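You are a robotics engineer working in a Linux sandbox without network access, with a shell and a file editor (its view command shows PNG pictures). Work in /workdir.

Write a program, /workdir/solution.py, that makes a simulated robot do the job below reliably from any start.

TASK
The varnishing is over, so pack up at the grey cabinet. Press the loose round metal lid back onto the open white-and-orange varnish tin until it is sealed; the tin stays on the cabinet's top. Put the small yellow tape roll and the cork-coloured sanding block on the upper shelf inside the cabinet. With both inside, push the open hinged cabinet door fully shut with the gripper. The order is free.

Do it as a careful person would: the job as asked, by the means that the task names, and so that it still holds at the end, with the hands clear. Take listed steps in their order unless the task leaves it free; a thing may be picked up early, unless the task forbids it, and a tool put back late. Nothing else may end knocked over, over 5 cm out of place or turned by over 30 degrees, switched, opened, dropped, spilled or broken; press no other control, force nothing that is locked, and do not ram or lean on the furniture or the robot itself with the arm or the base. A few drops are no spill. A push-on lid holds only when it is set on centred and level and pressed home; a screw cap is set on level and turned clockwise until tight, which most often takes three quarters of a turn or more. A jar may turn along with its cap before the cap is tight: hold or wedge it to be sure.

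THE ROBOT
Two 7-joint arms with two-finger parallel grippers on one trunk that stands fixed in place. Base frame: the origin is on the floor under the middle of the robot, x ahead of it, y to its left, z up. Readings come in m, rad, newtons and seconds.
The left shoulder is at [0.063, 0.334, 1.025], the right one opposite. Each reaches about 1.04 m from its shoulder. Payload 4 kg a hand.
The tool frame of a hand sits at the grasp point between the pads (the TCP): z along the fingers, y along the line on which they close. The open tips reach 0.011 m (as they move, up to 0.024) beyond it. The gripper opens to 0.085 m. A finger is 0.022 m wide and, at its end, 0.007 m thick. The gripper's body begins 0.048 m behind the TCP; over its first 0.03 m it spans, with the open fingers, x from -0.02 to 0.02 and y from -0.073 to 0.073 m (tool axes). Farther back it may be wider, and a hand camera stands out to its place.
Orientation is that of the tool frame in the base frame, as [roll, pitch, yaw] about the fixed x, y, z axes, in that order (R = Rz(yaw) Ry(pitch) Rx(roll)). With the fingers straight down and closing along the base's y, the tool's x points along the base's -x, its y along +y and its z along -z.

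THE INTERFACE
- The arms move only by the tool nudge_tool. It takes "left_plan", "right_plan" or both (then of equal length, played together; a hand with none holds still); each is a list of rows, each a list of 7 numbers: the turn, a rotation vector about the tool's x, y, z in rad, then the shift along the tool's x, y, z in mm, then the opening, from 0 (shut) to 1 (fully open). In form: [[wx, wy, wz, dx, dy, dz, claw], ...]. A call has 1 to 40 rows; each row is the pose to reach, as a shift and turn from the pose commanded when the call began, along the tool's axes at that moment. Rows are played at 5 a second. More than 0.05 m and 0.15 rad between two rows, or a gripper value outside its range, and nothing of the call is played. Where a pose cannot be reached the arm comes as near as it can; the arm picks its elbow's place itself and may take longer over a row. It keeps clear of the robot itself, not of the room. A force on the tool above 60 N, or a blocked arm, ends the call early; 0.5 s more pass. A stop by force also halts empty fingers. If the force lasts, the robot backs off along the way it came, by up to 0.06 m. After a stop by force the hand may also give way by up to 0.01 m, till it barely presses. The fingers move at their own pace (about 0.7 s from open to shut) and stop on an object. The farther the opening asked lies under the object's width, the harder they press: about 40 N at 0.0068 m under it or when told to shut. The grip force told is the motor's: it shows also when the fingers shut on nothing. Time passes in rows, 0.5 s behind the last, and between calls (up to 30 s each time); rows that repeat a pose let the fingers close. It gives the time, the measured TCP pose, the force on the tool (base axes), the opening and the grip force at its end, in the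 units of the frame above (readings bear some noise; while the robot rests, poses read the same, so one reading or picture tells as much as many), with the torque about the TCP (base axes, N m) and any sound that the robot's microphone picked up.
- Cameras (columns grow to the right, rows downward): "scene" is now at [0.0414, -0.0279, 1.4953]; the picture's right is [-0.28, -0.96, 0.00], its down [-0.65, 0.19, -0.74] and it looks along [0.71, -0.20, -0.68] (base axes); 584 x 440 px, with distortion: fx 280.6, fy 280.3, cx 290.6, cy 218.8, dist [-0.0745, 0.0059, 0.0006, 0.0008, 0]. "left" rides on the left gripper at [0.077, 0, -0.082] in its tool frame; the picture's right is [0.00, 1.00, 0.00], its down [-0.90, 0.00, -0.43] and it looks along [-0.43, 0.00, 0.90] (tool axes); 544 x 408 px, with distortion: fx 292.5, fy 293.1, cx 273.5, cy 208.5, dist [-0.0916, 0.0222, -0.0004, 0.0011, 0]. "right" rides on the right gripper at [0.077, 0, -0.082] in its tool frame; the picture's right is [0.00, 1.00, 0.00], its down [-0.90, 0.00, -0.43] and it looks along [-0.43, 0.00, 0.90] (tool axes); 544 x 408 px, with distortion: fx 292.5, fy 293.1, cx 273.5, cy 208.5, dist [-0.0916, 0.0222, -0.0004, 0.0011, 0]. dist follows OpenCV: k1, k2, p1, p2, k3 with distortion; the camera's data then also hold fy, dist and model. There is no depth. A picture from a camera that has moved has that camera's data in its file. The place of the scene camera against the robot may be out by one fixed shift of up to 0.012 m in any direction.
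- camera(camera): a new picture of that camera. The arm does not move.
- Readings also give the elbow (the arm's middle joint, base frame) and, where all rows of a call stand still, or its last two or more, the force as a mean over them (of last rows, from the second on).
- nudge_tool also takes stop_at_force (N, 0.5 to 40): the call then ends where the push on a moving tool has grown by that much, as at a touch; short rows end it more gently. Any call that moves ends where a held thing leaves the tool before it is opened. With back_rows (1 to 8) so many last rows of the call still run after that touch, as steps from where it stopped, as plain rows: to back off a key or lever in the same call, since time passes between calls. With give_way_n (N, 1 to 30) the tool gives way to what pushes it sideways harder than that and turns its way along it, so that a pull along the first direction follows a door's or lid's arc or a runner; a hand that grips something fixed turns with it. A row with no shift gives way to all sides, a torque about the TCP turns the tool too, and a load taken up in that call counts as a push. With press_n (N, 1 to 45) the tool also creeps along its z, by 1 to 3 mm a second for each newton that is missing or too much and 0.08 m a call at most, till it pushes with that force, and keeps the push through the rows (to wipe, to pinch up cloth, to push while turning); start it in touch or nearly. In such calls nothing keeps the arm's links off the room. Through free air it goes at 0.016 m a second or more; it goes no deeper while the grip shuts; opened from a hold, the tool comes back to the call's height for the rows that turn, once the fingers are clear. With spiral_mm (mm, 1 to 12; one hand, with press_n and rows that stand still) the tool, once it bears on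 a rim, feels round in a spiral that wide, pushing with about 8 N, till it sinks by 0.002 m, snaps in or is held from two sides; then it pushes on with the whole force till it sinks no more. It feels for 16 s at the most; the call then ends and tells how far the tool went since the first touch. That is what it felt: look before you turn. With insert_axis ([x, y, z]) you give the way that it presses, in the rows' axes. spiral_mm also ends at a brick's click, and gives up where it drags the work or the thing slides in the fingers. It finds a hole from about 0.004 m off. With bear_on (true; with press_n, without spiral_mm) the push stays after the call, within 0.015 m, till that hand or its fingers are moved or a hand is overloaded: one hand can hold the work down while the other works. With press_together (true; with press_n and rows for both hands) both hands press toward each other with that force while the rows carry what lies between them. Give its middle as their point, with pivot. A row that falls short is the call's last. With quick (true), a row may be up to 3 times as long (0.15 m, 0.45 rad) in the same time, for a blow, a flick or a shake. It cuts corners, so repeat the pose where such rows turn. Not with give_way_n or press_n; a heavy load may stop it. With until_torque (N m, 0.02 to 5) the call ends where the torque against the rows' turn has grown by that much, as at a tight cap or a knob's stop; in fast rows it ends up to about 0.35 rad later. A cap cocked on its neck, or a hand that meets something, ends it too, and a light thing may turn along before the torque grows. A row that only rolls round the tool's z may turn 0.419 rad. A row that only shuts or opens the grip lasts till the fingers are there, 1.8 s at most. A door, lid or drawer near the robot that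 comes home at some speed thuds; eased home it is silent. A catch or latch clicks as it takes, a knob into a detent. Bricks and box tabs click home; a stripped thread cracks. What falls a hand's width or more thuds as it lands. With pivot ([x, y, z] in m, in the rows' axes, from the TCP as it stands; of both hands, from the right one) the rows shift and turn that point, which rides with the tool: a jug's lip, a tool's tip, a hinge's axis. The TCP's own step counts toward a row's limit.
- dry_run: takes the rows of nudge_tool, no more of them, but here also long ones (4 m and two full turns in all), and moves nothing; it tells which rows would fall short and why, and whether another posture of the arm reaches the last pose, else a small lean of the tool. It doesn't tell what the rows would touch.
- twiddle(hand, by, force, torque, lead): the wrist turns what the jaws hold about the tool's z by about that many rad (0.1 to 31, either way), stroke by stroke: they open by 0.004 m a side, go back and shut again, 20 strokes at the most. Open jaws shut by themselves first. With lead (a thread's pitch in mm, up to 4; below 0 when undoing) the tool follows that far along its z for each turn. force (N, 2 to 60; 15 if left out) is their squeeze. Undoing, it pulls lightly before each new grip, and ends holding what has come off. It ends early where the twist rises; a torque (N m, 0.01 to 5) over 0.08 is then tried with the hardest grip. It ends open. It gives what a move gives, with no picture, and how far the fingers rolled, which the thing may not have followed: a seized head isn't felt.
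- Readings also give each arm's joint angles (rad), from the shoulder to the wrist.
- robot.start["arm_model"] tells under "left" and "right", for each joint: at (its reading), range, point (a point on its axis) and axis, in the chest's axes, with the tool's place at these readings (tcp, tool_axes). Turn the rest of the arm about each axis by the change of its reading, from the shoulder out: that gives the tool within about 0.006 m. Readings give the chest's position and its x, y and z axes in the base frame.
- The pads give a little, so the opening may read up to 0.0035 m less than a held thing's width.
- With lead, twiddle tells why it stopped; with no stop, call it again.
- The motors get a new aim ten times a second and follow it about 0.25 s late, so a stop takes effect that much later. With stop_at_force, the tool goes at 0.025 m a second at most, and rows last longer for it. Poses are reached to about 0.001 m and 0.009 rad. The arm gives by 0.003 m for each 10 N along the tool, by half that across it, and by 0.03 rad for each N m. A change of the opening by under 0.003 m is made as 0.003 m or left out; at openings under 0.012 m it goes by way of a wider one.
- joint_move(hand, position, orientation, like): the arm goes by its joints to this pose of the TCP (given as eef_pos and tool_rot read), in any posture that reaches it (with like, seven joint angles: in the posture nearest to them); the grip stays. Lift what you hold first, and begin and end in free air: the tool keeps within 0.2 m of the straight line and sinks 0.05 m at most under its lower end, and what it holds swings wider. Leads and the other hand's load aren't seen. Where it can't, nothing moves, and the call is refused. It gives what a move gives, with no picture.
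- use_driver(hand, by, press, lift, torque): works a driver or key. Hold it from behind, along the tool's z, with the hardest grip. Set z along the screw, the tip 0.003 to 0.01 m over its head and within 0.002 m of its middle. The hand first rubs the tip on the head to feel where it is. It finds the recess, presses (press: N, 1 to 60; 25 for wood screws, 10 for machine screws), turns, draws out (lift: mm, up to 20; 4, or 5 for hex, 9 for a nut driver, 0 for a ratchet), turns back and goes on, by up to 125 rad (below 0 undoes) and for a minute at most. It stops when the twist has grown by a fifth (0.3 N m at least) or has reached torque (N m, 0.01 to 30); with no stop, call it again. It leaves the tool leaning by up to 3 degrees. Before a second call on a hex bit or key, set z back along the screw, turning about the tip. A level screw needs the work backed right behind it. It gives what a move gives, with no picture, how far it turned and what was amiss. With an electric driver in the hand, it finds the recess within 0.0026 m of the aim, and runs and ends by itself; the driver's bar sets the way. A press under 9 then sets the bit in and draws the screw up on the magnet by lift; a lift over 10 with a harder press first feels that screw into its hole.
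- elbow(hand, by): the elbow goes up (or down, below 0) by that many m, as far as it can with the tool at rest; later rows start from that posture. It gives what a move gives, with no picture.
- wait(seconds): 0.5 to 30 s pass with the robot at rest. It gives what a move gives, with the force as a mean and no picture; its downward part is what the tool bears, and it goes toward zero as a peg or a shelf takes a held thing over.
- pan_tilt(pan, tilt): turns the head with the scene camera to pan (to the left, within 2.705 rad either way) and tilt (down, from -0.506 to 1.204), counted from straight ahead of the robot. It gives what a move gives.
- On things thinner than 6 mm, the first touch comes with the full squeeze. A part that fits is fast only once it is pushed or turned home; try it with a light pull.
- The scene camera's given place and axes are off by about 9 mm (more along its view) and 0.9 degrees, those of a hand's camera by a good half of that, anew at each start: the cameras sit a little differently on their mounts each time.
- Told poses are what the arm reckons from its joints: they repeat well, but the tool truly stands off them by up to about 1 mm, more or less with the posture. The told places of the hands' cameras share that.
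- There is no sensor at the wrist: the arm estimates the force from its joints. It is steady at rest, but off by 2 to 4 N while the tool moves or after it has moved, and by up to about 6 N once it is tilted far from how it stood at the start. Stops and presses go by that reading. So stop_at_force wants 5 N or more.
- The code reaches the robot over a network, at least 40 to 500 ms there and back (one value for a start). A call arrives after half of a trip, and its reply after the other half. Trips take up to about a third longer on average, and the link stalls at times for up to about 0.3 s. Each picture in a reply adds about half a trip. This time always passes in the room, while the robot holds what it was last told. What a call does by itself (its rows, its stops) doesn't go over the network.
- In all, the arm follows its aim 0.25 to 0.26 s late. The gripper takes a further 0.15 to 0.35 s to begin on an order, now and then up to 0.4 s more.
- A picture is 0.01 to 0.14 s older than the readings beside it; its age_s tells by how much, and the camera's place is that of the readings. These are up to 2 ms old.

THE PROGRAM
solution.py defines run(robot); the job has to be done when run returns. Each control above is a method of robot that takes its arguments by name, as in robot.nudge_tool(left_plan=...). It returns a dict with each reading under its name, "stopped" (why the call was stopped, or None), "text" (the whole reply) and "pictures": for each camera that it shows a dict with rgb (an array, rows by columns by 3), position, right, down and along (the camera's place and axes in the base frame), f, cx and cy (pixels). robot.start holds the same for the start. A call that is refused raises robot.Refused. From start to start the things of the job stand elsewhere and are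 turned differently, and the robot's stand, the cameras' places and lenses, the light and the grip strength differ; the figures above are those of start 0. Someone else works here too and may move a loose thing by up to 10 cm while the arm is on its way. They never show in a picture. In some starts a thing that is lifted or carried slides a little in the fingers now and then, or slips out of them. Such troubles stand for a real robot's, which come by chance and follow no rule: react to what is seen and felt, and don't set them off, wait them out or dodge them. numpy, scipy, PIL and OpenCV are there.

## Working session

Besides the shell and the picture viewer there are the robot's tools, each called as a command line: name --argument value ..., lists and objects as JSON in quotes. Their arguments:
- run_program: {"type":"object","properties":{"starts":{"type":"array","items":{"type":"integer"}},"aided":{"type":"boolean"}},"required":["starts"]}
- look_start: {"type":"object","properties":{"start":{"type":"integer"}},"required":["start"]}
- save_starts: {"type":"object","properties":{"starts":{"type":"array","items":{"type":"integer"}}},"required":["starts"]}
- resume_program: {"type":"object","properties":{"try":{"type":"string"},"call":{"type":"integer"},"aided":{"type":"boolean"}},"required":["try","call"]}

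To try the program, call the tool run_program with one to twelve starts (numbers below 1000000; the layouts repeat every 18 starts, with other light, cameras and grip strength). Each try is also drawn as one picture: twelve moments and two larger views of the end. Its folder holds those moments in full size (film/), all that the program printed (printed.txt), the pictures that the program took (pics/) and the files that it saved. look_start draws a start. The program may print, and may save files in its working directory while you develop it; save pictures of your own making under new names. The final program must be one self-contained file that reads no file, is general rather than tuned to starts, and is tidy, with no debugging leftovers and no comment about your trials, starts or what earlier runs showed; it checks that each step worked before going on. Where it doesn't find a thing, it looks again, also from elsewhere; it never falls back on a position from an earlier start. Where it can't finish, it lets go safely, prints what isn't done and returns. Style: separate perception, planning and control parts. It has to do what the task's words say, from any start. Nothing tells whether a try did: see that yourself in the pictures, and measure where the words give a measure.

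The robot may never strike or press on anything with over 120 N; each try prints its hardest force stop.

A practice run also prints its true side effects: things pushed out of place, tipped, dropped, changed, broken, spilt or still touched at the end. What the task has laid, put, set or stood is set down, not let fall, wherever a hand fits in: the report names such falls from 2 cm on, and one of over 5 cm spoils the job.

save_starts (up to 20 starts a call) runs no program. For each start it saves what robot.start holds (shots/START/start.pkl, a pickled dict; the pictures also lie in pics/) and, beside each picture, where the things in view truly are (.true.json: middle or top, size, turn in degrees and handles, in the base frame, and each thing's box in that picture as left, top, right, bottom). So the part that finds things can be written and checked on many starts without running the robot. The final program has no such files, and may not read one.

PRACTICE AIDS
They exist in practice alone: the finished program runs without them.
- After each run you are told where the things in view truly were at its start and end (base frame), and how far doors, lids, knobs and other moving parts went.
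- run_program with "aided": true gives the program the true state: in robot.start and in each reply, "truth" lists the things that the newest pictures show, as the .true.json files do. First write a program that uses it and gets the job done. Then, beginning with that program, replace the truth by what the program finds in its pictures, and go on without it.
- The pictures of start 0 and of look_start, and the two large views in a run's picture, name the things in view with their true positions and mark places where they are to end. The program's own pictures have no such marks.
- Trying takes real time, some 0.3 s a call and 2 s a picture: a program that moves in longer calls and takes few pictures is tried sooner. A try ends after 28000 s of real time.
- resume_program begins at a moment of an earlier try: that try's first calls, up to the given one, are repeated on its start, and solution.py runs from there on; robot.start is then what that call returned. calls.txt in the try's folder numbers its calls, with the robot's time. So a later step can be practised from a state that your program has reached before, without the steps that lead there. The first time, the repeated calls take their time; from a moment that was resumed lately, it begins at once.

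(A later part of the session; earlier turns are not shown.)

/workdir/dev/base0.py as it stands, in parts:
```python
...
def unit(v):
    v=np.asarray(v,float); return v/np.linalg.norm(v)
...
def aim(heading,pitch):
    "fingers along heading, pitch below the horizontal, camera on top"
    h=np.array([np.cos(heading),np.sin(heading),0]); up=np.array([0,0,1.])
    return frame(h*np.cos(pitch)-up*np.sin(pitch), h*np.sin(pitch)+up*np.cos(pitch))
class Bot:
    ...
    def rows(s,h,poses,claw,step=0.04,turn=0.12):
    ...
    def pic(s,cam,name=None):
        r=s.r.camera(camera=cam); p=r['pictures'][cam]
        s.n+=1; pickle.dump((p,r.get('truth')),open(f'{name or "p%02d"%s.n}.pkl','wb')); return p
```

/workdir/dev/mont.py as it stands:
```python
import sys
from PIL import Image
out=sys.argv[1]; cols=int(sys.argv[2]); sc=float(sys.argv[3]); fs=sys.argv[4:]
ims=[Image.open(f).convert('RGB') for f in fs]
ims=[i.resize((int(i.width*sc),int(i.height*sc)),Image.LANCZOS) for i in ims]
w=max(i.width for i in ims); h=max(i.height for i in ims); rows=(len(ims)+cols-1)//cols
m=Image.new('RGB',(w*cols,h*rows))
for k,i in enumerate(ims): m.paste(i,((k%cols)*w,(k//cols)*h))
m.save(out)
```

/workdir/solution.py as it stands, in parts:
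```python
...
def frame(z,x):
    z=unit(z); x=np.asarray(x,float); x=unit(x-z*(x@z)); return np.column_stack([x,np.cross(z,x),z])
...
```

View /tmp/m.png

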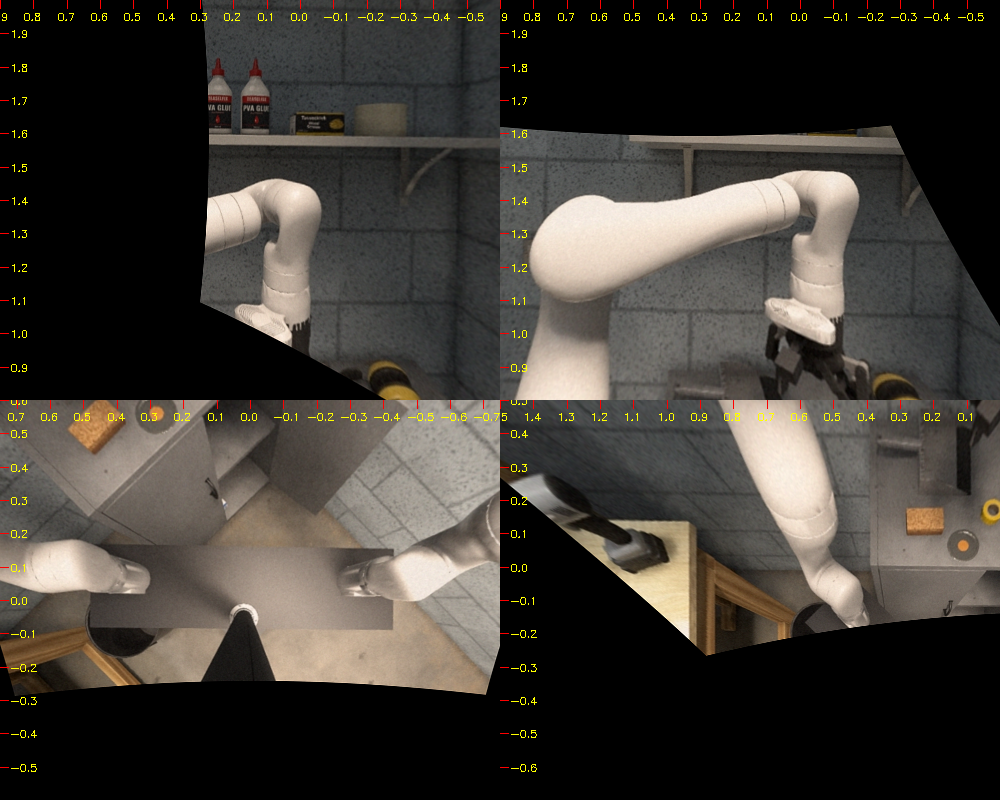

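```bash
cd /workdir/dev; cat > kin0.py <<'E'
def turn_about(axis, angles):
    k = np.array([[0, -axis[2], axis[1]], [axis[2], 0, -axis[0]], [-axis[1], axis[0], 0]])
    s, c = np.sin(angles)[:, None, None], np.cos(angles)[:, None, None]
    return np.eye(3) + s * k + (1 - c) * (k @ k)
class Arm:
    def __init__(self, model, chest):
        self.at = np.array(model['at']); self.low, self.high = np.array(model['range']).T
        self.point = np.array(model['point']) + chest
        self.axis = np.array([unit(a) for a in model['axis']])
        self.tcp = np.array(model['tcp']) + chest
        self.tool = Rot.from_matrix(np.array(model['tool_axes']).T).as_matrix()
    def forward(self, q):
        q = np.atleast_2d(q); n = len(q)
        R, t = np.tile(np.eye(3), (n, 1, 1)), np.zeros((n, 3))
        points, axes = np.empty((n, 7, 3)), np.empty((n, 7, 3))
        for j in range(7):
            points[:, j], axes[:, j] = R @ self.point[j] + t, R @ self.axis[j]
            R = R @ turn_about(self.axis[j], q[:, j] - self.at[j])
            t = points[:, j] - R @ self.point[j]
        return points, axes, R @ self.tcp + t, R @ self.tool
    def converge(self, q, p, R, steps):
        q = np.array(np.atleast_2d(q), float)
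        for _ in range(steps + 1):
            points, axes, tcp, tool = self.forward(q)
            miss = np.hstack([p - tcp, 0.3*Rot.from_matrix(R @ tool.transpose(0, 2, 1)).as_rotvec()])
            if _ == steps: break
            J = np.concatenate([np.cross(axes, tcp[:, None] - points), 0.3*axes], 2).transpose(0, 2, 1)
            Jt = J.transpose(0, 2, 1)
            dq = (Jt @ np.linalg.solve(J @ Jt + 1e-4 * np.eye(6), miss[..., None]))[..., 0]
            dq *= np.minimum(1, 0.6 / (np.abs(dq).max(1, keepdims=True) + 1e-9))
            q = np.clip(q + dq, self.low, self.high)
        return q, np.linalg.norm(miss, axis=1) < 1e-3
    def postures(self,p,R,n=200):
        q=np.random.default_rng(0).uniform(self.low,self.high,(n,7)); q,ok=self.converge(q,p,R,30); return q[ok]
E
cat > e2.py <<'E'
import time
def run(robot):
    b=Bot(robot); A=Arm(robot.start['arm_model']['right'],np.array(robot.start['chest position']))
    h='right'; Q=lambda: np.array(b.last['right_joint angles'])
    b.go('left',[(np.array([0.3,0.5,1.25]),b.cmd['left'][1])])
    def jm(p,R,ez):
        t=time.time(); qs=A.postures(p,R); el=A.forward(qs)[0][:,3]
        cost=np.abs(qs-Q()).max(1)+10*np.abs(el[:,2]-ez)+10*(np.minimum(qs-A.low,A.high-qs).min(1)<0.2)
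        q=qs[cost.argmin()]; print('ik',len(qs),time.time()-t,'want',q,'dq',q-Q(),'elbow',el[cost.argmin()]); t0=b.last['clock']
        r=b.jm(h,p,R,q); print('   took',r['clock']-t0,'elbow',r['right_elbow'],'fk err',A.forward(Q())[2]-p, r['text'].split('\n')[0][:200])
    def go(p,R,**kw):
        q=Q()
        for pp,RR in b.rows(h,[(p,R)],1,0.02,0.05): q,ok=A.converge(q,pp,RR,3)
        t0=b.last['clock']; n=len(b.rows(h,[(p,R)],1))
        r=b.go(h,[(p,R)],**kw); print('   pred',q[0],A.forward(q)[0][0,3],'got',r['right_elbow'],'rows',n,'took',r['clock']-t0)
        print('   ',[l for l in r['text'].split('\n') if not l.startswith(('left','right_','chest','head','clock'))])
    a=np.radians
    jm(np.array([0.5,0.0,1.15]),aim(a(30),a(60)),1.42)
    go(np.array([0.5,0.1,1.05]),aim(a(30),a(60)))
    jm(np.array([0.5,0.1,1.05]),aim(a(30),a(60)),1.25)
    go(np.array([0.5,0.1,1.06]),aim(a(30),a(60)))
    go(np.array([0.5,0.1,1.06]),aim(a(30),a(60)),hold=10)
    go(np.array([0.42,0.0,1.06]),aim(a(45),a(50)))
    go(np.array([0.44,-0.06,0.65]),aim(a(45),a(50)))
    b.pic('right')
    go(np.array([0.6,0.08,0.56]),aim(a(45),a(50)))
    b.pic('right'); b.pic('scene')
    go(np.array([0.44,-0.06,0.65]),aim(a(45),a(35)))
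    b.pic('right')
    jm(np.array([0.42,-0.04,0.75]),aim(a(45),a(35)),1.2)
    r=robot.dry_run(right_plan=[[0,0,0,0,0,100,1],[0,0,0,0,0,600,1]]); print(r)
    r=b.go(h,[b.cmd[h]],claw=0.0); print(r['text'])
E
cat base0.py kin0.py e2.py > ../solution.py
```

```text
(no output)
```

run_program --starts '[2]' --aided true

```text
start 2: the program crashed; ended at 35 s after 14 calls; force stops 0; side effects: none; picture: runs/004_start2/film.png
truly, at the start (base frame, m): wood varnish tin middle [0.653, 0.077, 0.958], turned 8.0 degrees; insulating tape middle [0.57, 0.219, 0.909], turned 132.0 degrees; top grey cabinet shelf top [0.626, 0.272, 0.482], turned -45.0 degrees; sanding block middle [0.398, 0.34, 0.915], turned -43.0 degrees; right grey cabinet door middle [0.598, -0.28, 0.47], turned to 100.0 degrees (shut 0.0, open 105.0); lid middle [0.44, 0.211, 0.902], turned -45.0 degrees; dustpan middle [0.539, 0.479, 0.932], turned -45.0 degrees
truly, at the end (base frame, m): wood varnish tin middle [0.653, 0.077, 0.958], turned 8.0 degrees; insulating tape middle [0.57, 0.219, 0.909], turned 132.0 degrees; top grey cabinet shelf top [0.626, 0.272, 0.482], turned -45.0 degrees; sanding block middle [0.398, 0.34, 0.915], turned -43.0 degrees; right grey cabinet door middle [0.598, -0.28, 0.47], turned to 100.0 degrees (shut 0.0, open 105.0); safety goggles middle [0.486, 0.26, 0.519], turned -45.0 degrees; left grey cabinet door middle [0.341, 0.234, 0.47], turned to 0.0 degrees (shut 0.0, open 105.0); lid middle [0.44, 0.211, 0.902], turned -45.0 degrees; dustpan middle [0.539, 0.479, 0.932], turned -45.0 degrees
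truly, parts that move: right grey cabinet door turns from 0 (shut) to 105 (open) degrees: 100 at the start, 100 to 100 on the way, 100 at the end; left grey cabinet door turns from 0 (shut) to 105 (open) degrees: 0 at the start, 0 to 0 on the way, 0 at the end
052 F [-0.2, 0.0, -0.1] w 0.0851 0.0 q [1.62, 0.899, 1.703, 1.473, -1.152, 1.272, 0.496] stop None
   pred [ 1.621   0.901   1.7039  1.4707 -1.1499  1.2717  0.4938] [0.0557 0.004  1.2809] got [0.056, 0.0039, 1.2821] rows 1 took 3.0
    ["right joints allow a turn about the tool's z of: [3.491, -4.014]"]
right t 24.0 p [0.4212 0.0001 1.0601] err [1.2 0.1 0.1] 0.0061 F [-1.4, 0.3, 2.0] w 0.0851 0.0 q [1.517, 0.016, 0.836, 2.054, -0.206, 0.386, 0.269] stop None
   pred [ 1.9696  0.6235  1.9341  2.06   -1.2501  1.0299  1.2069] [-0.0245 -0.0937  1.3628] got [0.0681, -0.3188, 1.4451] rows 4 took 4.100000000000001
    ["right joints allow a turn about the tool's z of: [3.316, -2.793]"]
right t 28.8 p [ 0.4403 -0.0602  0.6491] err [ 0.3 -0.2 -0.9] 0.003 F [-0.8, 1.3, 1.3] w 0.0851 0.0 q [-0.054, 1.414, -0.672, 2.314, -0.162, -1.063, 1.004] stop None
   pred [ 0.9203  1.2913  0.5201  2.3486 -2.7319  1.2523  2.6853] [ 0.3103 -0.0112  1.1377] got [0.474, -0.3591, 1.0952] rows 11 took 4.800000000000001
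    ["right joints allow a turn about the tool's z of: [5.236, -4.712]"]
right t 31.9 p [0.5993 0.0798 0.5602] err [-0.7 -0.2  0.2] 0.0038 F [0.4, -0.9, 0.8] w 0.0851 0.0 q [0.209, 1.524, -0.621, 1.527, -0.367, -0.52, 1.105] stop None
   pred [ 0.2048  1.5264 -0.6247  1.5249 -0.3621 -0.5187  1.1087] [ 0.4727 -0.251   1.047 ] got [0.472, -0.2489, 1.0478] rows 6 took 3.099999999999998
    ["right joints allow a turn about the tool's z of: [5.411, -4.887]"]
right t 34.6 p [ 0.4394 -0.0607  0.65  ] err [-0.6 -0.7  0. ] 0.0036 F [-0.7, 1.1, 1.4] w 0.0851 0.2 q [-0.183, 1.672, -0.599, 2.349, 0.269, -1.351, 1.058] stop None
   pred [-0.1819  1.6735 -0.6003  2.3479  0.2706 -1.3553  1.061 ] [ 0.4708 -0.4122  0.985 ] got [0.471, -0.4131, 0.9859] rows 6 took 2.700000000000003
    ["right joints allow a turn about the tool's z of: [5.061, -4.538]"]
Traceback (most recent call last):
  File "solution.py", line 114, in run
    jm(np.array([0.42,-0.04,0.75]),aim(a(45),a(35)),1.2)
    ~~^^^^^^^^^^^^^^^^^^^^^^^^^^^^^^^^^^^^^^^^^^^^^^^^^^
  File "solution.py", line 93, in jm
    q=qs[cost.argmin()]; print('ik',len(qs),time.time()-t,'want',q,'dq',q-Q(),'elbow',el[cost.argmin()]); t0=b.last['clock']
         ~~~~~~~~~~~^^
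ValueError: attempt to get argmin of an empty sequence
```

```bash
cd /workdir; head -16 runs/004_start2/printed.txt | cut -c1-330; python3 dev/mont.py /tmp/m.png 2 1 runs/004_start2/pics/01*.png; ls runs/004_start2/pics/01*.png
```

```text
left t 4.1 p [0.3065 0.4826 1.2432] err [  6.5 -17.4  -6.8] 0.0073 F [0.4, -0.4, 0.3] w 0.0851 0.0 q [-1.66, 0.468, -1.953, 1.215, 0.494, 2.051, 3.053] stop None
ik 95 0.026905298233032227 want [ 1.5634  0.337   1.2512  1.4602 -0.4297  1.0589  0.2224] dq [ 0.9564  0.15    1.3102  0.3202 -0.4417 -0.7561 -2.2576] elbow [ 0.0707 -0.1852  1.4198]
right t 11.7 p [0.4996 0.0001 1.1496] err [-0.4  0.1 -0.4] 0.0073 F [-0.9, -0.4, 1.1] w 0.0851 0.1 q [1.529, 0.314, 1.185, 1.459, -0.389, 1.049, 0.197] stop None
   took 7.6 elbow [0.075, -0.195, 1.4229] fk err [[-0.0003 -0.0004 -0.0002]] clock: 11.7
right t 13.2 p [0.5002 0.1    1.0495] err [ 0.2  0.  -0.5] 0.0058 F [-0.6, 0.0, 1.7] w 0.0851 0.0 q [1.492, 0.555, 1.058, 1.484, -0.555, 0.869, 0.14] stop None
   pred [ 1.4949  0.5531  1.0588  1.489  -0.5598  0.8633  0.1477] [ 0.0856 -0.1055  1.3798] got [0.0857, -0.1052, 1.3791] rows 4 took 1.5
    ["right joints allow a turn about the tool's z of: [3.491, -4.014]"]
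ik 106 0.026749372482299805 want [ 1.6165  0.9603  1.7606  1.4933 -1.2242  1.3154  0.5307] dq [ 0.1245  0.4053  0.7026  0.0093 -0.6692  0.4464  0.3907] elbow [0.0569 0.0186 1.2608]
right t 16.0 p [0.5002 0.1    1.0504] err [0.2 0.  0.4] 0.0035 F [0.1, -0.7, 0.9] w 0.0851 0.0 q [1.621, 0.913, 1.698, 1.494, -1.168, 1.258, 0.51] stop None
   took 2.8000000000000007 elbow [0.0551, 0.0069, 1.277] fk err [[ 0.0004 -0.0006 -0.    ]] clock: 16.0
right t 16.9 p [0.4997 0.0996 1.0599] err [-0.3 -0.4 -0.1] 0.0052 F [-0.2, 0.1, -0.2] w 0.0851 0.0 q [1.62, 0.899, 1.703, 1.473, -1.152, 1.272, 0.494] stop None
   pred [ 1.6206  0.9038  1.7078  1.4707 -1.1536  1.2752  0.4953] [0.0558 0.0047 1.28  ] got [0.056, 0.0039, 1.2821] rows 1 took 0.8999999999999986
    ["right joints allow a turn about the tool's z of: [3.491, -4.014]"]
right t 19.9 p [0.4997 0.0996 1.0599] err [-0.3 -0.4 -0.1] 0.0052 F [-0.2, 0.0, -0.1] w 0.0851 0.0 q [1.62, 0.899, 1.703, 1.473, -1.152, 1.272, 0.496] stop None
   pred [ 1.621   0.901   1.7039  1.4707 -1.1499  1.2717  0.4938] [0.0557 0.004  1.2809] got [0.056, 0.0039, 1.2821] rows 1 took 3.0
    ["right joints allow a turn about the tool's z of: [3.491, -4.014]"]
runs/004_start2/pics/012_right.png
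runs/004_start2/pics/015_right.png
runs/004_start2/pics/016_scene.png
runs/004_start2/pics/018_right.png
```

View /tmp/m.png

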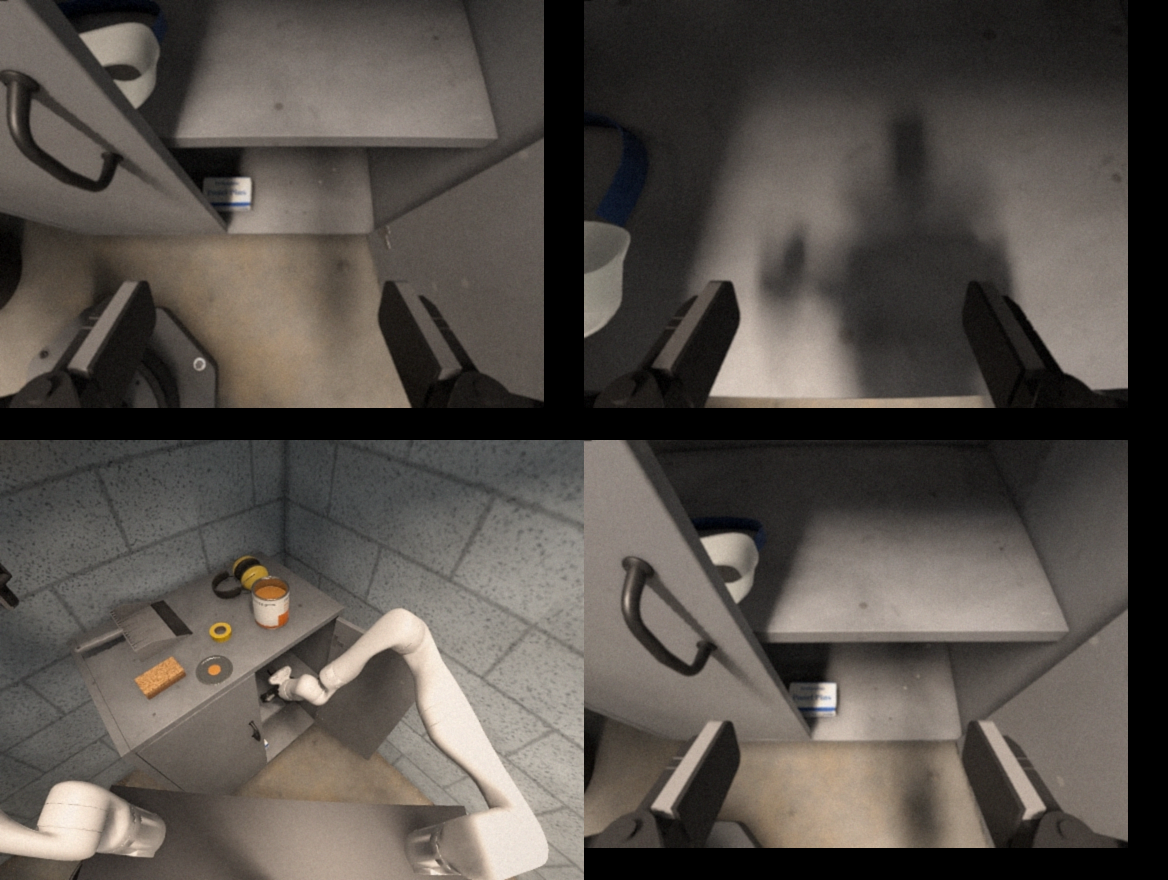

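```bash
cd /workdir/dev; cat > a_head.py <<'E'
"""Pack up at the grey cabinet: seal the varnish tin, shelve the tape and the sanding block, shut the door.

The file has five parts: the known shapes, perception, planning, control, and the job itself.
Lengths are in metres, angles in radians, forces in newtons, and places in the robot's base frame.
The cabinet's own frame has its origin on the floor under the middle of its front, with u running
into the cabinet and v to the left.
"""
from collections import namedtuple

import cv2
import numpy as np
from scipy.optimize import least_squares, minimize
from scipy.sparse.csgraph import dijkstra
from scipy.spatial.transform import Rotation

# ======================================================================================
# Known shapes and plain geometry
# ======================================================================================

TOP_Z = 0.900               # the cabinet's top
TOP_THICKNESS = 0.018
HALF_WIDTH = 0.365
DEPTH = 0.445
SHELF_Z = 0.482             # the upper shelf
SHELF_FRONT = 0.034
HINGE_V = -0.349
DOOR_WIDTH = 0.347
DOOR_THICKNESS = 0.018
DOOR_TOP = 0.880
SIDE_WALL_V = -0.500

TIN_RADIUS, TIN_HEIGHT = 0.053, 0.117
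LID_RADIUS, LID_HEIGHT, DOT_RADIUS = 0.0525, 0.0035, 0.0175
TAPE_RADIUS, TAPE_HEIGHT = 0.031, 0.019
BLOCK_SIZE = np.array([0.110, 0.062, 0.030])
RIM_Z = TOP_Z + TIN_HEIGHT

FULL_OPENING = 0.085
FINGER_WIDTH = 0.022
FINGER_THICKNESS = 0.007

UP = np.array([0.0, 0.0, 1.0])
HANDS = ("left", "right")

Pose = namedtuple("Pose", "p R")


class Trouble(Exception):
    """A step did not work out."""


def unit(vector):
    vector = np.asarray(vector, float)
    return vector / np.linalg.norm(vector)


def level(heading):
    """The level unit vector with that heading."""
    return np.array([np.cos(heading), np.sin(heading), 0.0])


def heading_of(vector):
    return float(np.arctan2(vector[1], vector[0]))


def wrap(angle):
    return (angle + np.pi) % (2 * np.pi) - np.pi


def about_z(angle):
    return np.column_stack([level(angle), level(angle + np.pi / 2), UP])


def at_height(point, z):
    return np.array([point[0], point[1], z])


def flat_distance(a, b):
    return float(np.hypot(a[0] - b[0], a[1] - b[1]))


def shifted(pose, shift):
    return Pose(pose.p + shift, pose.R)


def angle_between(a, b):
    return float(Rotation.from_matrix(a.T @ b).magnitude())


def hand_axes(heading, pitch, roll=0.0):
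    """Tool axes with the fingers along heading and pitch below level; at roll 0 the camera is on top."""
    z = level(heading) * np.cos(pitch) - UP * np.sin(pitch)
    x = level(heading) * np.sin(pitch) + UP * np.cos(pitch)
    return np.column_stack([x, np.cross(z, x), z]) @ about_z(roll)


def tip_reach(opening):
    """How far the finger tips stand beyond the TCP at that opening."""
    return float(np.sqrt(0.0575 ** 2 - (opening / 2 - 0.0056) ** 2)) - 0.0332


def between(a, b, count):
    """count evenly spaced poses after a, the last of them b."""
    turn = Rotation.from_matrix(a.R.T @ b.R).as_rotvec()
    return [Pose(a.p + (b.p - a.p) * t, a.R @ Rotation.from_rotvec(turn * t).as_matrix())
            for t in np.arange(1, count + 1) / count]


def steps_needed(a, b, step, turn):
    return max(1, int(np.ceil(max(np.linalg.norm(b.p - a.p) / step, angle_between(a.R, b.R) / turn))))


class Cabinet:
    """Where the cabinet stands, and how far its right door is open."""

    def __init__(self, x, y, yaw, door):
        self.origin, self.yaw, self.door = np.array([x, y, 0.0]), yaw, door
        self.axes = about_z(yaw)
        self.inward, self.leftward = self.axes[:, 0], self.axes[:, 1]

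    def place(self, uvz):
        return self.origin + np.asarray(uvz, float) @ self.axes.T

    def local(self, points):
        return (np.asarray(points, float) - self.origin) @ self.axes

    def on_door(self, along, out, z, angle=None):
        """The point so far along the door from its hinge and so far out from its outer face."""
        angle = self.door if angle is None else angle
        return self.place(np.array([0.0, HINGE_V, z]) + about_z(angle) @ [-out, along, 0.0])

E
cat > c_plan.py <<'E'

# ======================================================================================
# Planning
# ======================================================================================

Solid = namedtuple("Solid", "name centre half yaw corner", defaults=(0.0, 0.0))
Option = namedtuple("Option", "cost poses note", defaults=(None,))
Plan = namedtuple("Plan", "cost poses note first last")

ARM_MARGIN = 0.015          # the least room for the links; the hand may come closer
ROUTE_MARGIN = 0.020        # the least room for any part on the way between two jobs


def slab(name, low, high):
    low, high = np.array(low, float), np.array(high, float)
    return Solid(name, (low + high) / 2, (high - low) / 2)


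def drum(name, middle, radius, low, high):
    return Solid(name, at_height(middle, (low + high) / 2), np.array([radius, radius, (high - low) / 2]), 0.0, radius)


def distance_to(solid, points):
    """Signed distance of points from an upright box with rounded upright edges."""
    d = np.abs((points - solid.centre) @ about_z(solid.yaw)) - solid.half
    a, b = d[..., 0] + solid.corner, d[..., 1] + solid.corner
    side = np.hypot(np.maximum(a, 0), np.maximum(b, 0)) + np.minimum(np.maximum(a, b), 0) - solid.corner
    return np.hypot(np.maximum(side, 0), np.maximum(d[..., 2], 0)) + np.minimum(np.maximum(side, d[..., 2]), 0)


TRUNK = [slab("trunk", (-0.10, -0.45, 0.66), (0.165, 0.45, 0.745)),
         slab("trunk", (-0.12, -0.12, 0.0), (0.12, 0.12, 0.70)),
         drum("trunk", (-0.04, 0.0), 0.045, 0.70, 1.50),
         drum("trunk", (-0.03, 0.0), 0.115, 1.41, 1.66)]


def furniture(cabinet):
    """The cabinet, its door, the walls of its corner, the wall shelf and the bench beside it."""
    inner = HALF_WIDTH - 0.02
    parts = [slab("top", (0, -HALF_WIDTH, TOP_Z - TOP_THICKNESS), (DEPTH, HALF_WIDTH, TOP_Z)),
             slab("left half", (0, 0, 0), (DEPTH, HALF_WIDTH, TOP_Z - TOP_THICKNESS)),
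             slab("handle", (-0.04, 0.02, 0.48), (0, 0.06, 0.64)),
             slab("side", (0, -HALF_WIDTH, 0), (DEPTH, -inner, TOP_Z - TOP_THICKNESS)),
             slab("shelf", (SHELF_FRONT, -inner, 0), (DEPTH, 0, SHELF_Z)),
             slab("wall", (DEPTH + 0.005, -1.5, 0), (2.0, 2.5, 3)),
             slab("wall", (-2.5, -2.0, 0), (2.0, SIDE_WALL_V, 3)),
             slab("wall shelf", (0.20, -0.6, 1.53), (0.5, 0.6, 1.9)),
             slab("wall shelf", (0.30, -0.6, 1.39), (0.5, 0.6, 1.6)),
             slab("bench", (-1.5, 0.86, 0), (0.3, 2.0, 1.0)),
             slab("bench", (-1.5, 0.98, 0), (0.3, 2.0, 1.25))]
    door = Solid("door", cabinet.on_door(DOOR_WIDTH / 2, -DOOR_THICKNESS / 2, DOOR_TOP / 2),
                 np.array([DOOR_THICKNESS, DOOR_WIDTH, DOOR_TOP]) / 2, cabinet.yaw + cabinet.door)
    return [Solid(s.name, cabinet.place(s.centre), s.half, cabinet.yaw) for s in parts] + [door]


def hand_balls(opening):
    """Balls (x, y, z, radius in the tool frame) that fill the hand; the first FINGER_BALLS are the fingers."""
    y, tip = opening / 2, tip_reach(opening)
    finger = [(-0.007, y + 0.0035, tip - 0.004, 0.0045), (0.007, y + 0.0035, tip - 0.004, 0.0045),
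              (0, y + 0.005, tip - 0.020, 0.012), (0, y + 0.012, tip - 0.046, 0.019)]
    knuckle = [(0, 0.025 + y / 2, -0.055, 0.021), (0, 0.052, -0.075, 0.019), (0.058, 0.028, -0.150, 0.026)]
    middle = [(0, 0, -0.098, 0.042), (0, 0, -0.135, 0.046), (0.080, 0, -0.090, 0.026), (0.058, 0, -0.150, 0.026),
              (0, 0, -0.175, 0.048), (0, 0, -0.215, 0.048)]
    both = lambda balls: [(x, side * y, z, r) for x, y, z, r in balls for side in (-1, 1)]
    return np.array(both(finger) + both(knuckle) + middle)


FINGER_BALLS = 8
# Balls along the links: from joint, to joint, share of the way, radius.
LINK_BALLS = [(1, 3, t, 0.058) for t in (0.0, 0.15, 0.3, 0.45, 0.6, 0.75, 0.88)] + [(3, 5, 0.0, 0.064)] + \
             [(3, 5, t, 0.052) for t in (0.2, 0.4, 0.6, 0.8)] + [(5, 6, 0.0, 0.056), (5, 6, 0.3, 0.052)]
UPPER_ARM_BALLS, WRIST_BALLS = 6, 3


class Arm:
    """One arm's kinematics, for many postures at once."""

    def __init__(self, model, chest):
        self.at = np.array(model["at"])
        self.low, self.high = np.array(model["range"]).T
        self.point = np.array(model["point"]) + chest
        self.axis = np.array([unit(axis) for axis in model["axis"]])
        self.tcp = np.array(model["tcp"]) + chest
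        self.tool = Rotation.from_matrix(np.array(model["tool_axes"]).T).as_matrix()
        self.shoulder = self.point[1]

    def forward(self, q):
        """The joints' points and axes, the TCP and the tool's axes for each posture."""
        q = np.atleast_2d(q)
        turn, shift = np.tile(np.eye(3), (len(q), 1, 1)), np.zeros((len(q), 3))
        points, axes = np.empty((2, len(q), 7, 3))
        for j in range(7):
            points[:, j], axes[:, j] = turn @ self.point[j] + shift, turn @ self.axis[j]
            turn = turn @ Rotation.from_rotvec(np.outer(q[:, j] - self.at[j], self.axis[j])).as_matrix()
            shift = points[:, j] - turn @ self.point[j]
        return points, axes, turn @ self.tcp + shift, turn @ self.tool

    def pose(self, q):
        _, _, tcp, tool = self.forward(q)
        return Pose(tcp[0], tool[0])

    def converge(self, q, p, R, rounds):
        """Lead each posture to its pose by the least joint motion; also tell which ones got there."""
        q = np.array(np.atleast_2d(q), float)
        for done in range(rounds + 1):
            points, axes, tcp, tool = self.forward(q)
            miss = np.hstack([p - tcp, 0.3 * Rotation.from_matrix(R @ tool.transpose(0, 2, 1)).as_rotvec()])
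            if done == rounds:
                return q, np.linalg.norm(miss, axis=1) < 1e-3
            back = np.concatenate([np.cross(axes, tcp[:, None] - points), 0.3 * axes], axis=2)
            step = (back @ np.linalg.solve(back.transpose(0, 2, 1) @ back + 1e-4 * np.eye(6), miss[..., None]))[..., 0]
            step *= np.minimum(1, 0.6 / (np.abs(step).max(axis=1, keepdims=True) + 1e-9))
            q = np.clip(q + step, self.low, self.high)

    def balls(self, q, in_hand):
        """Middles and radii of the balls that fill the links, then of those given in the tool frame."""
        points, _, tcp, tool = self.forward(q)
        links = np.stack([points[:, a] + (points[:, b] - points[:, a]) * t for a, b, t, _ in LINK_BALLS], axis=1)
        hand = tcp[:, None] + in_hand[:, :3] @ tool.transpose(0, 2, 1)
        return np.concatenate([links, hand], axis=1), np.r_[[ball[3] for ball in LINK_BALLS], in_hand[:, 3]]


class Planner:
    """Finds postures and routes for one arm among solids and beside the other arm.

    touch names the solids that the fingers and the load may meet; load holds balls in the tool frame.
    """

    def __init__(self, arm, posture, other_balls, solids, opening, touch=(), load=()):
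        self.arm, self.posture, self.other = arm, np.array(posture), other_balls
        self.solids, self.touch = solids, touch
        self.in_hand = np.vstack([np.reshape(load, (-1, 4)), hand_balls(opening)])
        self.touching = len(load) + FINGER_BALLS
        self.random = np.random.default_rng(0)

    def hand_room(self, middles):
        """The least distance from the hand's balls to the solids."""
        room = np.full(middles.shape[:-2], np.inf)
        for solid in self.solids:
            first = self.touching if solid.name in self.touch else 0
            gap = distance_to(solid, middles[..., first:, :]) - self.in_hand[first:, 3]
            room = np.minimum(room, gap.min(axis=-1))
        return room

    def room(self, q):
        """For each posture: the room for the hand, and the room for the links and toward the robot itself."""
        middles, radii = self.arm.balls(q, self.in_hand)
        count = len(LINK_BALLS)
        gaps = [distance_to(solid, middles[:, 1:count]) - radii[1:count] for solid in self.solids]
        column = drum("column", self.arm.shoulder, 0.06, 0.70, self.arm.shoulder[2])
        far = count - WRIST_BALLS
        gaps += [distance_to(solid, middles) - radii for solid in TRUNK]
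        gaps.append(distance_to(column, middles[:, far:]) - radii[far:])
        gaps.append(ball_gaps(middles[:, far:], radii[far:], middles[:, :UPPER_ARM_BALLS], radii[:UPPER_ARM_BALLS]))
        gaps.append(ball_gaps(middles, radii, *self.other) - 0.01)
        return self.hand_room(middles[:, count:]), np.min([gap.min(axis=1) for gap in gaps], axis=0)

    def plans(self, options, margin=0.004, near=None, seeds=24, most=40):
        """Plans for the options, best first. An option is a chain of poses that the tool follows in straight lines."""
        if not options:
            return []
        near = self.posture if near is None else near
        legs = range(len(options[0].poses) - 1)
        counts = [max(steps_needed(o.poses[k], o.poses[k + 1], 0.02, 0.1) for o in options) for k in legs]
        chains = [[o.poses[0]] + [pose for k in legs for pose in between(o.poses[k], o.poses[k + 1], counts[k])]
                  for o in options]
        p = np.array([[pose.p for pose in chain] for chain in chains])
        R = np.array([[pose.R for pose in chain] for chain in chains])
        hand_room = self.hand_room(p[:, :, None] + self.in_hand[:, :3] @ R.transpose(0, 1, 3, 2)).min(axis=1)
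        stretch = np.linalg.norm(p - 0.31 * R[..., 2] - self.arm.shoulder, axis=2)
        cost = np.array([o.cost for o in options]) + 60 * np.maximum(0, margin + 0.012 - hand_room)
        usable = np.flatnonzero((hand_room >= margin) & (stretch.max(axis=1) < 0.732) & (stretch.min(axis=1) > 0.24))
        usable = usable[np.argsort(cost[usable])]
        for first in range(0, len(usable), most):
            which = np.repeat(usable[first:first + most], seeds)
            q = self.random.uniform(self.arm.low, self.arm.high, (len(which), 7))
            q[::seeds] = near
            q, reached = self.arm.converge(q, p[which, 0], R[which, 0], 25)
            found = self.follow(q[reached], which[reached], p, R)
            plans = [Plan(cost[k] + strain + 0.25 * np.abs(a - near).max() + 0.05 * np.abs(a - near).sum(),
                          options[k].poses, options[k].note, a, b) for k, a, b, strain in found]
            if plans:
                return sorted(plans, key=lambda plan: plan.cost)
        return []

    def follow(self, q, which, p, R):
        """Run the postures along their chains; return (chain, first posture, last posture, strain) for the good ones."""
        first, strain = q, np.zeros(len(q))
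        for k in range(p.shape[1]):
            if not len(q):
                return []
            moved, good = self.arm.converge(q, p[which, k], R[which, k], 3)
            leap = np.abs(moved - q).max(axis=1)
            to_limit = np.minimum(moved - self.arm.low, self.arm.high - moved).min(axis=1)
            link_room = self.room(moved)[1]
            good &= (leap < 0.3) & (to_limit > 0.05) & (link_room > ARM_MARGIN)
            strain = np.max([strain, 25 * (0.05 - link_room), 4 * (0.3 - to_limit), 5 * (leap - 0.12),
                             2 * (0.5 - moved[:, 3]), 1.5 * (0.3 - np.abs(moved[:, 5]))], axis=0)
            q, first, which, strain = moved[good], first[good], which[good], strain[good]
        return list(zip(which, first, q, strain))

    def holds_from_here(self, poses):
        """Can the tool go from where it is through these poses in straight lines?"""
        chain = [self.arm.pose(self.posture)]
        for pose in poses:
            chain += between(chain[-1], pose, steps_needed(chain[-1], pose, 0.02, 0.1))
        p, R = np.array([[pose.p for pose in chain[1:]]]), np.array([[pose.R for pose in chain[1:]]])
        return bool(self.follow(self.posture[None], np.zeros(1, int), p, R))

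    def route(self, goal):
        """Postures to go through, each in a straight line of the joints, up to the goal; None if none are found."""
        ends = np.array([self.posture, goal])
        ends_room = np.minimum(*self.room(ends))

        def clear(q):
            # Close to either end, the room need not be more than it is there.
            away = np.abs(q[:, None] - ends).max(axis=2)
            needed = np.minimum(ROUTE_MARGIN, (ends_room - 0.003 + 0.03 * away).min(axis=1))
            return np.minimum(*self.room(q)) >= needed

        def edge_clear(a, b):
            return clear(np.linspace(a, b, int(np.abs(b - a).max() / 0.025) + 2)).all()

        if edge_clear(*ends):
            return [goal]
        for spread in (0.3, 0.6, 1.0):
            along = self.random.uniform(-0.15, 1.15, (500, 1)).clip(0, 1)
            noise = self.random.normal(size=(500, 7)) * spread * self.random.uniform(0.3, 1.2, (500, 1))
            q = ends[0] + along * (ends[1] - ends[0]) + noise
            q = q[((q > self.arm.low + 0.1) & (q < self.arm.high - 0.1)).all(axis=1)]
            nodes = np.vstack([ends, q[np.minimum(*self.room(q)) > ROUTE_MARGIN + 0.015][:160]])
            path = lazy_shortest_path(nodes, edge_clear)
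            if path is not None:
                return list(nodes[path[1:]])
        return None


def ball_gaps(middles, radii, other_middles, other_radii):
    """For each of the first balls, the gap to the nearest of the others."""
    squares = (middles ** 2).sum(-1)[..., None] + (other_middles ** 2).sum(-1)[..., None, :] \
        - 2 * middles @ np.swapaxes(other_middles, -1, -2)
    return (np.sqrt(np.maximum(squares, 0)) - other_radii).min(axis=-1) - radii


def lazy_shortest_path(nodes, edge_clear, checks=350):
    """The shortest path from node 0 to node 1, testing only edges that a shortest path would use."""
    weights = np.linalg.norm(nodes[:, None] - nodes, axis=2) ** 1.15 + 0.25
    passed = set()
    while checks > 0:
        lengths, before = dijkstra(weights, indices=0, return_predecessors=True)
        if not np.isfinite(lengths[1]):
            return None
        path = [1]
        while path[0]:
            path.insert(0, before[path[0]])
        for a, b in zip(path, path[1:]):
            if (a, b) not in passed:
                checks -= 1
                if not edge_clear(nodes[a], nodes[b]):
                    weights[a, b] = weights[b, a] = np.inf
                    break
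                passed.add((a, b))
        else:
            return path
    return None

E
cat > d_ctrl.py <<'E'

# ======================================================================================
# Control
# ======================================================================================

class Body:
    """Drives the robot, and keeps its newest readings and the poses and openings last commanded."""

    def __init__(self, robot):
        self.robot, self.readings = robot, robot.start
        chest = np.array(robot.start["chest position"])
        self.arms = {hand: Arm(robot.start["arm_model"][hand], chest) for hand in HANDS}
        self.aim = {hand: self.pose(hand) for hand in HANDS}
        self.claw = {hand: FULL_OPENING if self.opening(hand) > 0.08 else 0.0 for hand in HANDS}

    def pose(self, hand):
        return Pose(np.array(self.readings[hand + "_eef_pos"]),
                    Rotation.from_euler("xyz", self.readings[hand + "_tool_rot"]).as_matrix())

    def posture(self, hand):
        return np.array(self.readings[hand + "_joint angles"])

    def force(self, hand):
        return np.array(self.readings[hand + "_contact_force"])

    def opening(self, hand):
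        return self.readings[hand + "_gripper_width"]

    def balls(self, hand):
        middles, radii = self.arms[hand].balls(self.posture(hand), hand_balls(self.opening(hand)))
        return middles[0], radii

    def note(self, reply, hand, aim):
        """Keep a reply. Where the tool is not at its aim, the robot goes on from where the tool is."""
        self.readings = reply
        pose = self.pose(hand)
        there = np.linalg.norm(pose.p - aim.p) < 0.0025 and angle_between(pose.R, aim.R) < 0.025
        self.aim[hand] = aim if there and not reply["stopped"] else pose
        LOG(self, hand, aim)

    def play(self, hand, poses, **options):
        """Play one row for each pose; tell why the call stopped early, if it did."""
        start, claw = self.aim[hand], float(np.clip(self.claw[hand] / FULL_OPENING, 0, 1))
        rows = [[*Rotation.from_matrix(start.R.T @ pose.R).as_rotvec().tolist(),
                 *(1000 * start.R.T @ (pose.p - start.p)).tolist(), claw] for pose in poses]
        self.note(self.robot.nudge_tool(**{hand + "_plan": rows}, **options), hand, poses[-1])
        return self.readings["stopped"]

    def move(self, hand, *poses, speed=0.15, **options):
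        """Go through the poses in straight lines; tell why the move stopped early, if it did."""
        path = [self.aim[hand]]
        for pose in poses:
            path += between(path[-1], pose, steps_needed(path[-1], pose, speed / 5, 0.11))
        for first in range(1, len(path), 40):
            if self.play(hand, path[first:first + 40], **options):
                break
        return self.readings["stopped"]

    def grip(self, hand, opening):
        """Drive the fingers to an opening; tell the opening at which they came to rest."""
        self.claw[hand] = opening
        self.play(hand, [self.aim[hand]] * 3)
        return self.opening(hand)

    def travel(self, hand, route):
        """Go by the joints through the postures, in pieces over which the tool keeps near a straight line."""
        arm = self.arms[hand]
        for goal in route:
            for _ in range(12):
                line = np.linspace(self.posture(hand), goal, 25)
                tcp = arm.forward(line)[2]
                last = max(k for k in range(1, 25) if k == 1 or nearly_straight(tcp[:k + 1]))
                if self.swing(hand, line[last]):
                    return self.readings["stopped"]
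                if last == 24:
                    break
        return None

    def swing(self, hand, posture):
        pose = self.arms[hand].pose(posture)
        reply = self.robot.joint_move(hand=hand, position=pose.p.tolist(), like=posture.tolist(),
                                      orientation=Rotation.from_matrix(pose.R).as_euler("xyz").tolist())
        self.note(reply, hand, pose)
        return reply["stopped"]

    def picture(self, camera):
        self.readings = self.robot.camera(camera=camera)
        return self.readings["pictures"][camera]


def nearly_straight(points):
    line = np.linspace(points[0], points[-1], len(points))
    return (np.linalg.norm(points - line, axis=1).max() < 0.12
            and points[:, 2].min() > min(points[0, 2], points[-1, 2]) - 0.03)

E
cat > dbg.py <<'E'

import pickle, time
np.set_printoptions(precision=4, suppress=True, linewidth=200)
def LOG(b,h,aim):
    p=b.pose(h); r=b.readings
    extra=[l for l in r['text'].split('\n') if not l.startswith(('left_','right_','chest','head','clock','left joints','right joints','truth'))]
    print('   .',h[0],r['clock'],p.p,'err',np.round((p.p-aim.p)*1000,1),round(angle_between(p.R,aim.R),3),'F',r[h+'_contact_force'],'w',r[h+'_gripper_width'],r[h+'_gripper_force'],r['stopped'] or '',' | '.join(extra)[:300])
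E
cat > xlib.py <<'E'
A=np.radians
class X:
    def __init__(s,robot,cab,things):
        s.b=Body(robot); s.cab=cab; s.things=things
    def planner(s,h,opening=None,**kw):
        o='left' if h=='right' else 'right'
        return Planner(s.b.arms[h],s.b.posture(h),s.b.balls(o),furniture(s.cab)+s.things,s.b.opening(h) if opening is None else opening,**kw)
    def goto(s,h,options,opening=None,touch=(),load=()):
        t=time.process_time(); plans=s.planner(h,opening,touch=touch,load=load).plans(options); t1=time.process_time()
        for pl in plans[:5]:
            r=s.planner(h,load=load).route(pl.first)
            if r is not None:
                print('plan',len(plans),round(pl.cost,2),pl.note,pl.first,'route',len(r),'cpu',round(t1-t,2),round(time.process_time()-t1,2))
                s.b.travel(h,r); print('   posture off',s.b.posture(h)-pl.first); return pl
        raise Trouble('no plan %d'%len(plans))
    def truth(s,cam='scene',names=('lid','wood varnish tin')):
        s.b.picture(cam)
        out={t['name']:t for t in s.b.readings['truth']} if isinstance(s.b.readings['truth'],list) else s.b.readings['truth']
        for n in names:
            if n in out: print('TRUTH',n,out[n]['centre'],'tilt',out[n]['tilt'],out[n]['foot_top_z'],out[n]['yaw'],{k:v for k,v in out[n].items() if k not in('name','centre','tilt','foot_top_z','yaw','size','box')})
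        return out
def tip_pose(point,R,opening=0.0):
    "pose whose lowest finger-tip edge is at the point"
    low=R@np.array([-FINGER_WIDTH/2*np.sign(R[2,0]),0,tip_reach(opening)])
    return Pose(point-low,R)
E
cat > e3.py <<'E'
def run(robot):
    cab=Cabinet(*(np.array([0.705,-0.142,0])+0.349*level(A(135)))[:2],A(45),A(100))
    lid=np.array([0.44,0.211,0.9]); tin=np.array([0.653,0.077,0.9])
    th=[drum('tin',tin,0.053,0.9,1.017),drum('tape',(0.57,0.219),0.031,0.9,0.92),Solid('block',np.array([0.398,0.34,0.915]),BLOCK_SIZE/2,A(-43)),Solid('back',cab.place([0.33,0,0.94]),np.array([0.11,0.36,0.045]),cab.yaw)]
    x=X(robot,cab,th); b=x.b; h='right'
    print(type(robot.start['truth']))
    x.goto('left',[Option(0,[Pose(np.array([0.2,0.5,1.2]),hand_axes(A(d),A(90)))]) for d in range(0,360,30)])
    b.grip(h,0)
    R=hand_axes(cab.yaw,A(75))
    pl=x.goto(h,[Option(0,[tip_pose(lid+UP*0.06,R),tip_pose(lid,R)])],touch=('top',))
    for off in [-0.075,-0.0,-0.058]:
        pt=lid+cab.leftward*off+(cab.leftward*0.0)
        b.move(h,tip_pose(pt+UP*0.012,R))
        b.move(h,tip_pose(pt-UP*0.01,R),speed=0.01,stop_at_force=5)
        print('touch z',b.pose(h).p[2]-tip_pose(pt,R).p[2], b.force(h))
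        b.move(h,shifted(b.aim[h],UP*0.015))
    x.truth('right')
    pt=lid+cab.inward*0.015
    b.move(h,tip_pose(pt+UP*0.012,R))
    b.move(h,tip_pose(pt-UP*0.01,R),speed=0.01,stop_at_force=6)
    b.move(h,shifted(b.aim[h],-cab.inward*0.036),speed=0.02)
    b.move(h,shifted(b.aim[h],UP*0.06))
    t=x.truth('right'); print('lid local',cab.local(t['lid']['centre']))
E
cat a_head.py c_plan.py d_ctrl.py dbg.py xlib.py e3.py > ../solution.py
```

```text
(no output)
```

run_program --starts '[2]' --aided true

```text
start 2: the program ran to its end; ended at 36 s after 18 calls; force stops 0; side effects: none; picture: runs/005_start2/film.png
truly, at the start (base frame, m): wood varnish tin middle [0.653, 0.077, 0.958], turned 8.0 degrees; insulating tape middle [0.57, 0.219, 0.909], turned 132.0 degrees; top grey cabinet shelf top [0.626, 0.272, 0.482], turned -45.0 degrees; sanding block middle [0.398, 0.34, 0.915], turned -43.0 degrees; right grey cabinet door middle [0.598, -0.28, 0.47], turned to 100.0 degrees (shut 0.0, open 105.0); lid middle [0.44, 0.211, 0.902], turned -45.0 degrees; dustpan middle [0.539, 0.479, 0.932], turned -45.0 degrees
truly, at the end (base frame, m): wood varnish tin middle [0.653, 0.077, 0.958], turned 8.0 degrees; insulating tape middle [0.57, 0.219, 0.909], turned 132.0 degrees; sanding block middle [0.398, 0.34, 0.915], turned -43.0 degrees; right grey cabinet door middle [0.598, -0.28, 0.47], turned to 100.0 degrees (shut 0.0, open 105.0); lid middle [0.435, 0.206, 0.902], turned -45.0 degrees; dustpan middle [0.539, 0.479, 0.932], turned -45.0 degrees; ear defenders middle [0.8, 0.204, 0.941], turned 35.0 degrees
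truly, parts that move: right grey cabinet door turns from 0 (shut) to 105 (open) degrees: 100 at the start, 100 to 100 on the way, 100 at the end
ed pose now lies on the row's line, as far along as the tool got
touch z 0.000245024278619943 [-0.2  0.5  2.5]
   . r 18.1 [0.496  0.1608 0.9408] err [-0.2 -0.4 -0.5] 0.002 F [-0.5, 0.5, 1.5] w 0.0 17.1  
   . r 19.4 [0.4431 0.2141 0.9372] err [-0.  -0.  -0.9] 0.002 F [-0.1, -0.5, 0.3] w 0.0 16.7  
   . r 21.6 [0.4437 0.2146 0.9299] err [ 0.6  0.5 13.8] 0.002 F [-1.1, -0.3, 3.5] w 0.0 20.4 stopped in row 7 (right hand): the force on the tool changed by as much as was asked; the commanded pose now lies on the row's line, as far along as the tool got stopped in row 7 (right hand): the force on the tool changed by as much as was asked; the commanded pose now lies on the row's line, as far along as the tool got
touch z 0.0038450242786198796 [-1.1 -0.3  3.5]
   . r 22.6 [0.4433 0.2139 0.944 ] err [-0.4 -0.7 -0.9] 0.0 F [-0.1, 1.6, 1.6] w 0.0 16.7  
   . r 23.7 [0.4837 0.1722 0.9381] err [-0.4 -0.9  0. ] 0.008 F [0.2, 0.2, 1.1] w 0.0 16.9  
   . r 26.4 [0.4836 0.1726 0.9261] err [-0.5 -0.5 10. ] 0.008 F [-0.9, -0.8, 2.1] w 0.0 17.5 stopped in row 10 (right hand): the force on the tool changed by as much as was asked; the commanded pose now lies on the row's line, as far along as the tool got stopped in row 10 (right hand): the force on the tool changed by as much as was asked; the commanded pose now lies on the row's line, as far along as the tool got
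touch z 4.502427861996505e-05 [-0.9 -0.8  2.1]
   . r 27.3 [0.4832 0.1722 0.9412] err [-0.4 -0.4  0.1] 0.002 F [-1.3, 0.5, -0.4] w 0.0 17.5  
TRUTH lid [0.439, 0.211, 0.902] tilt 0 [0.9, 0.903] -45.0 {}
TRUTH wood varnish tin [0.653, 0.077, 0.958] tilt 0 [0.9, 1.017] 8.0 {}
   . r 29.0 [0.4536 0.2244 0.9376] err [-0.1 -0.3 -0.5] 0.002 F [0.8, -0.1, 1.2] w 0.0 16.8  
   . r 31.6 [0.4535 0.2245 0.9297] err [-0.2 -0.2 13.6] 0.005 F [0.0, 0.4, 1.0] w 0.0 21.4 stopped in row 9 (right hand): the force on the tool changed by as much as was asked; the commanded pose now lies on the row's line, as far along as the tool got stopped in row 9 (right hand): the force on the tool changed by as much as was asked; the commanded pose now lies on the row's line, as far along as the tool got
   . r 34.3 [0.4278 0.1991 0.9297] err [-0.2  0.1  0. ] 0.0 F [-0.3, 1.4, 0.9] w 0.0 16.8  
   . r 35.6 [0.4282 0.1993 0.99  ] err [0.2 0.3 0.3] 0.0 F [-0.5, 0.1, -0.6] w 0.0 16.7  
TRUTH lid [0.435, 0.206, 0.902] tilt 0 [0.9, 0.903] -45.0 {}
TRUTH wood varnish tin [0.653, 0.077, 0.958] tilt 0 [0.9, 1.017] 8.0 {}
lid local [0.0552 0.088  0.902 ]
```

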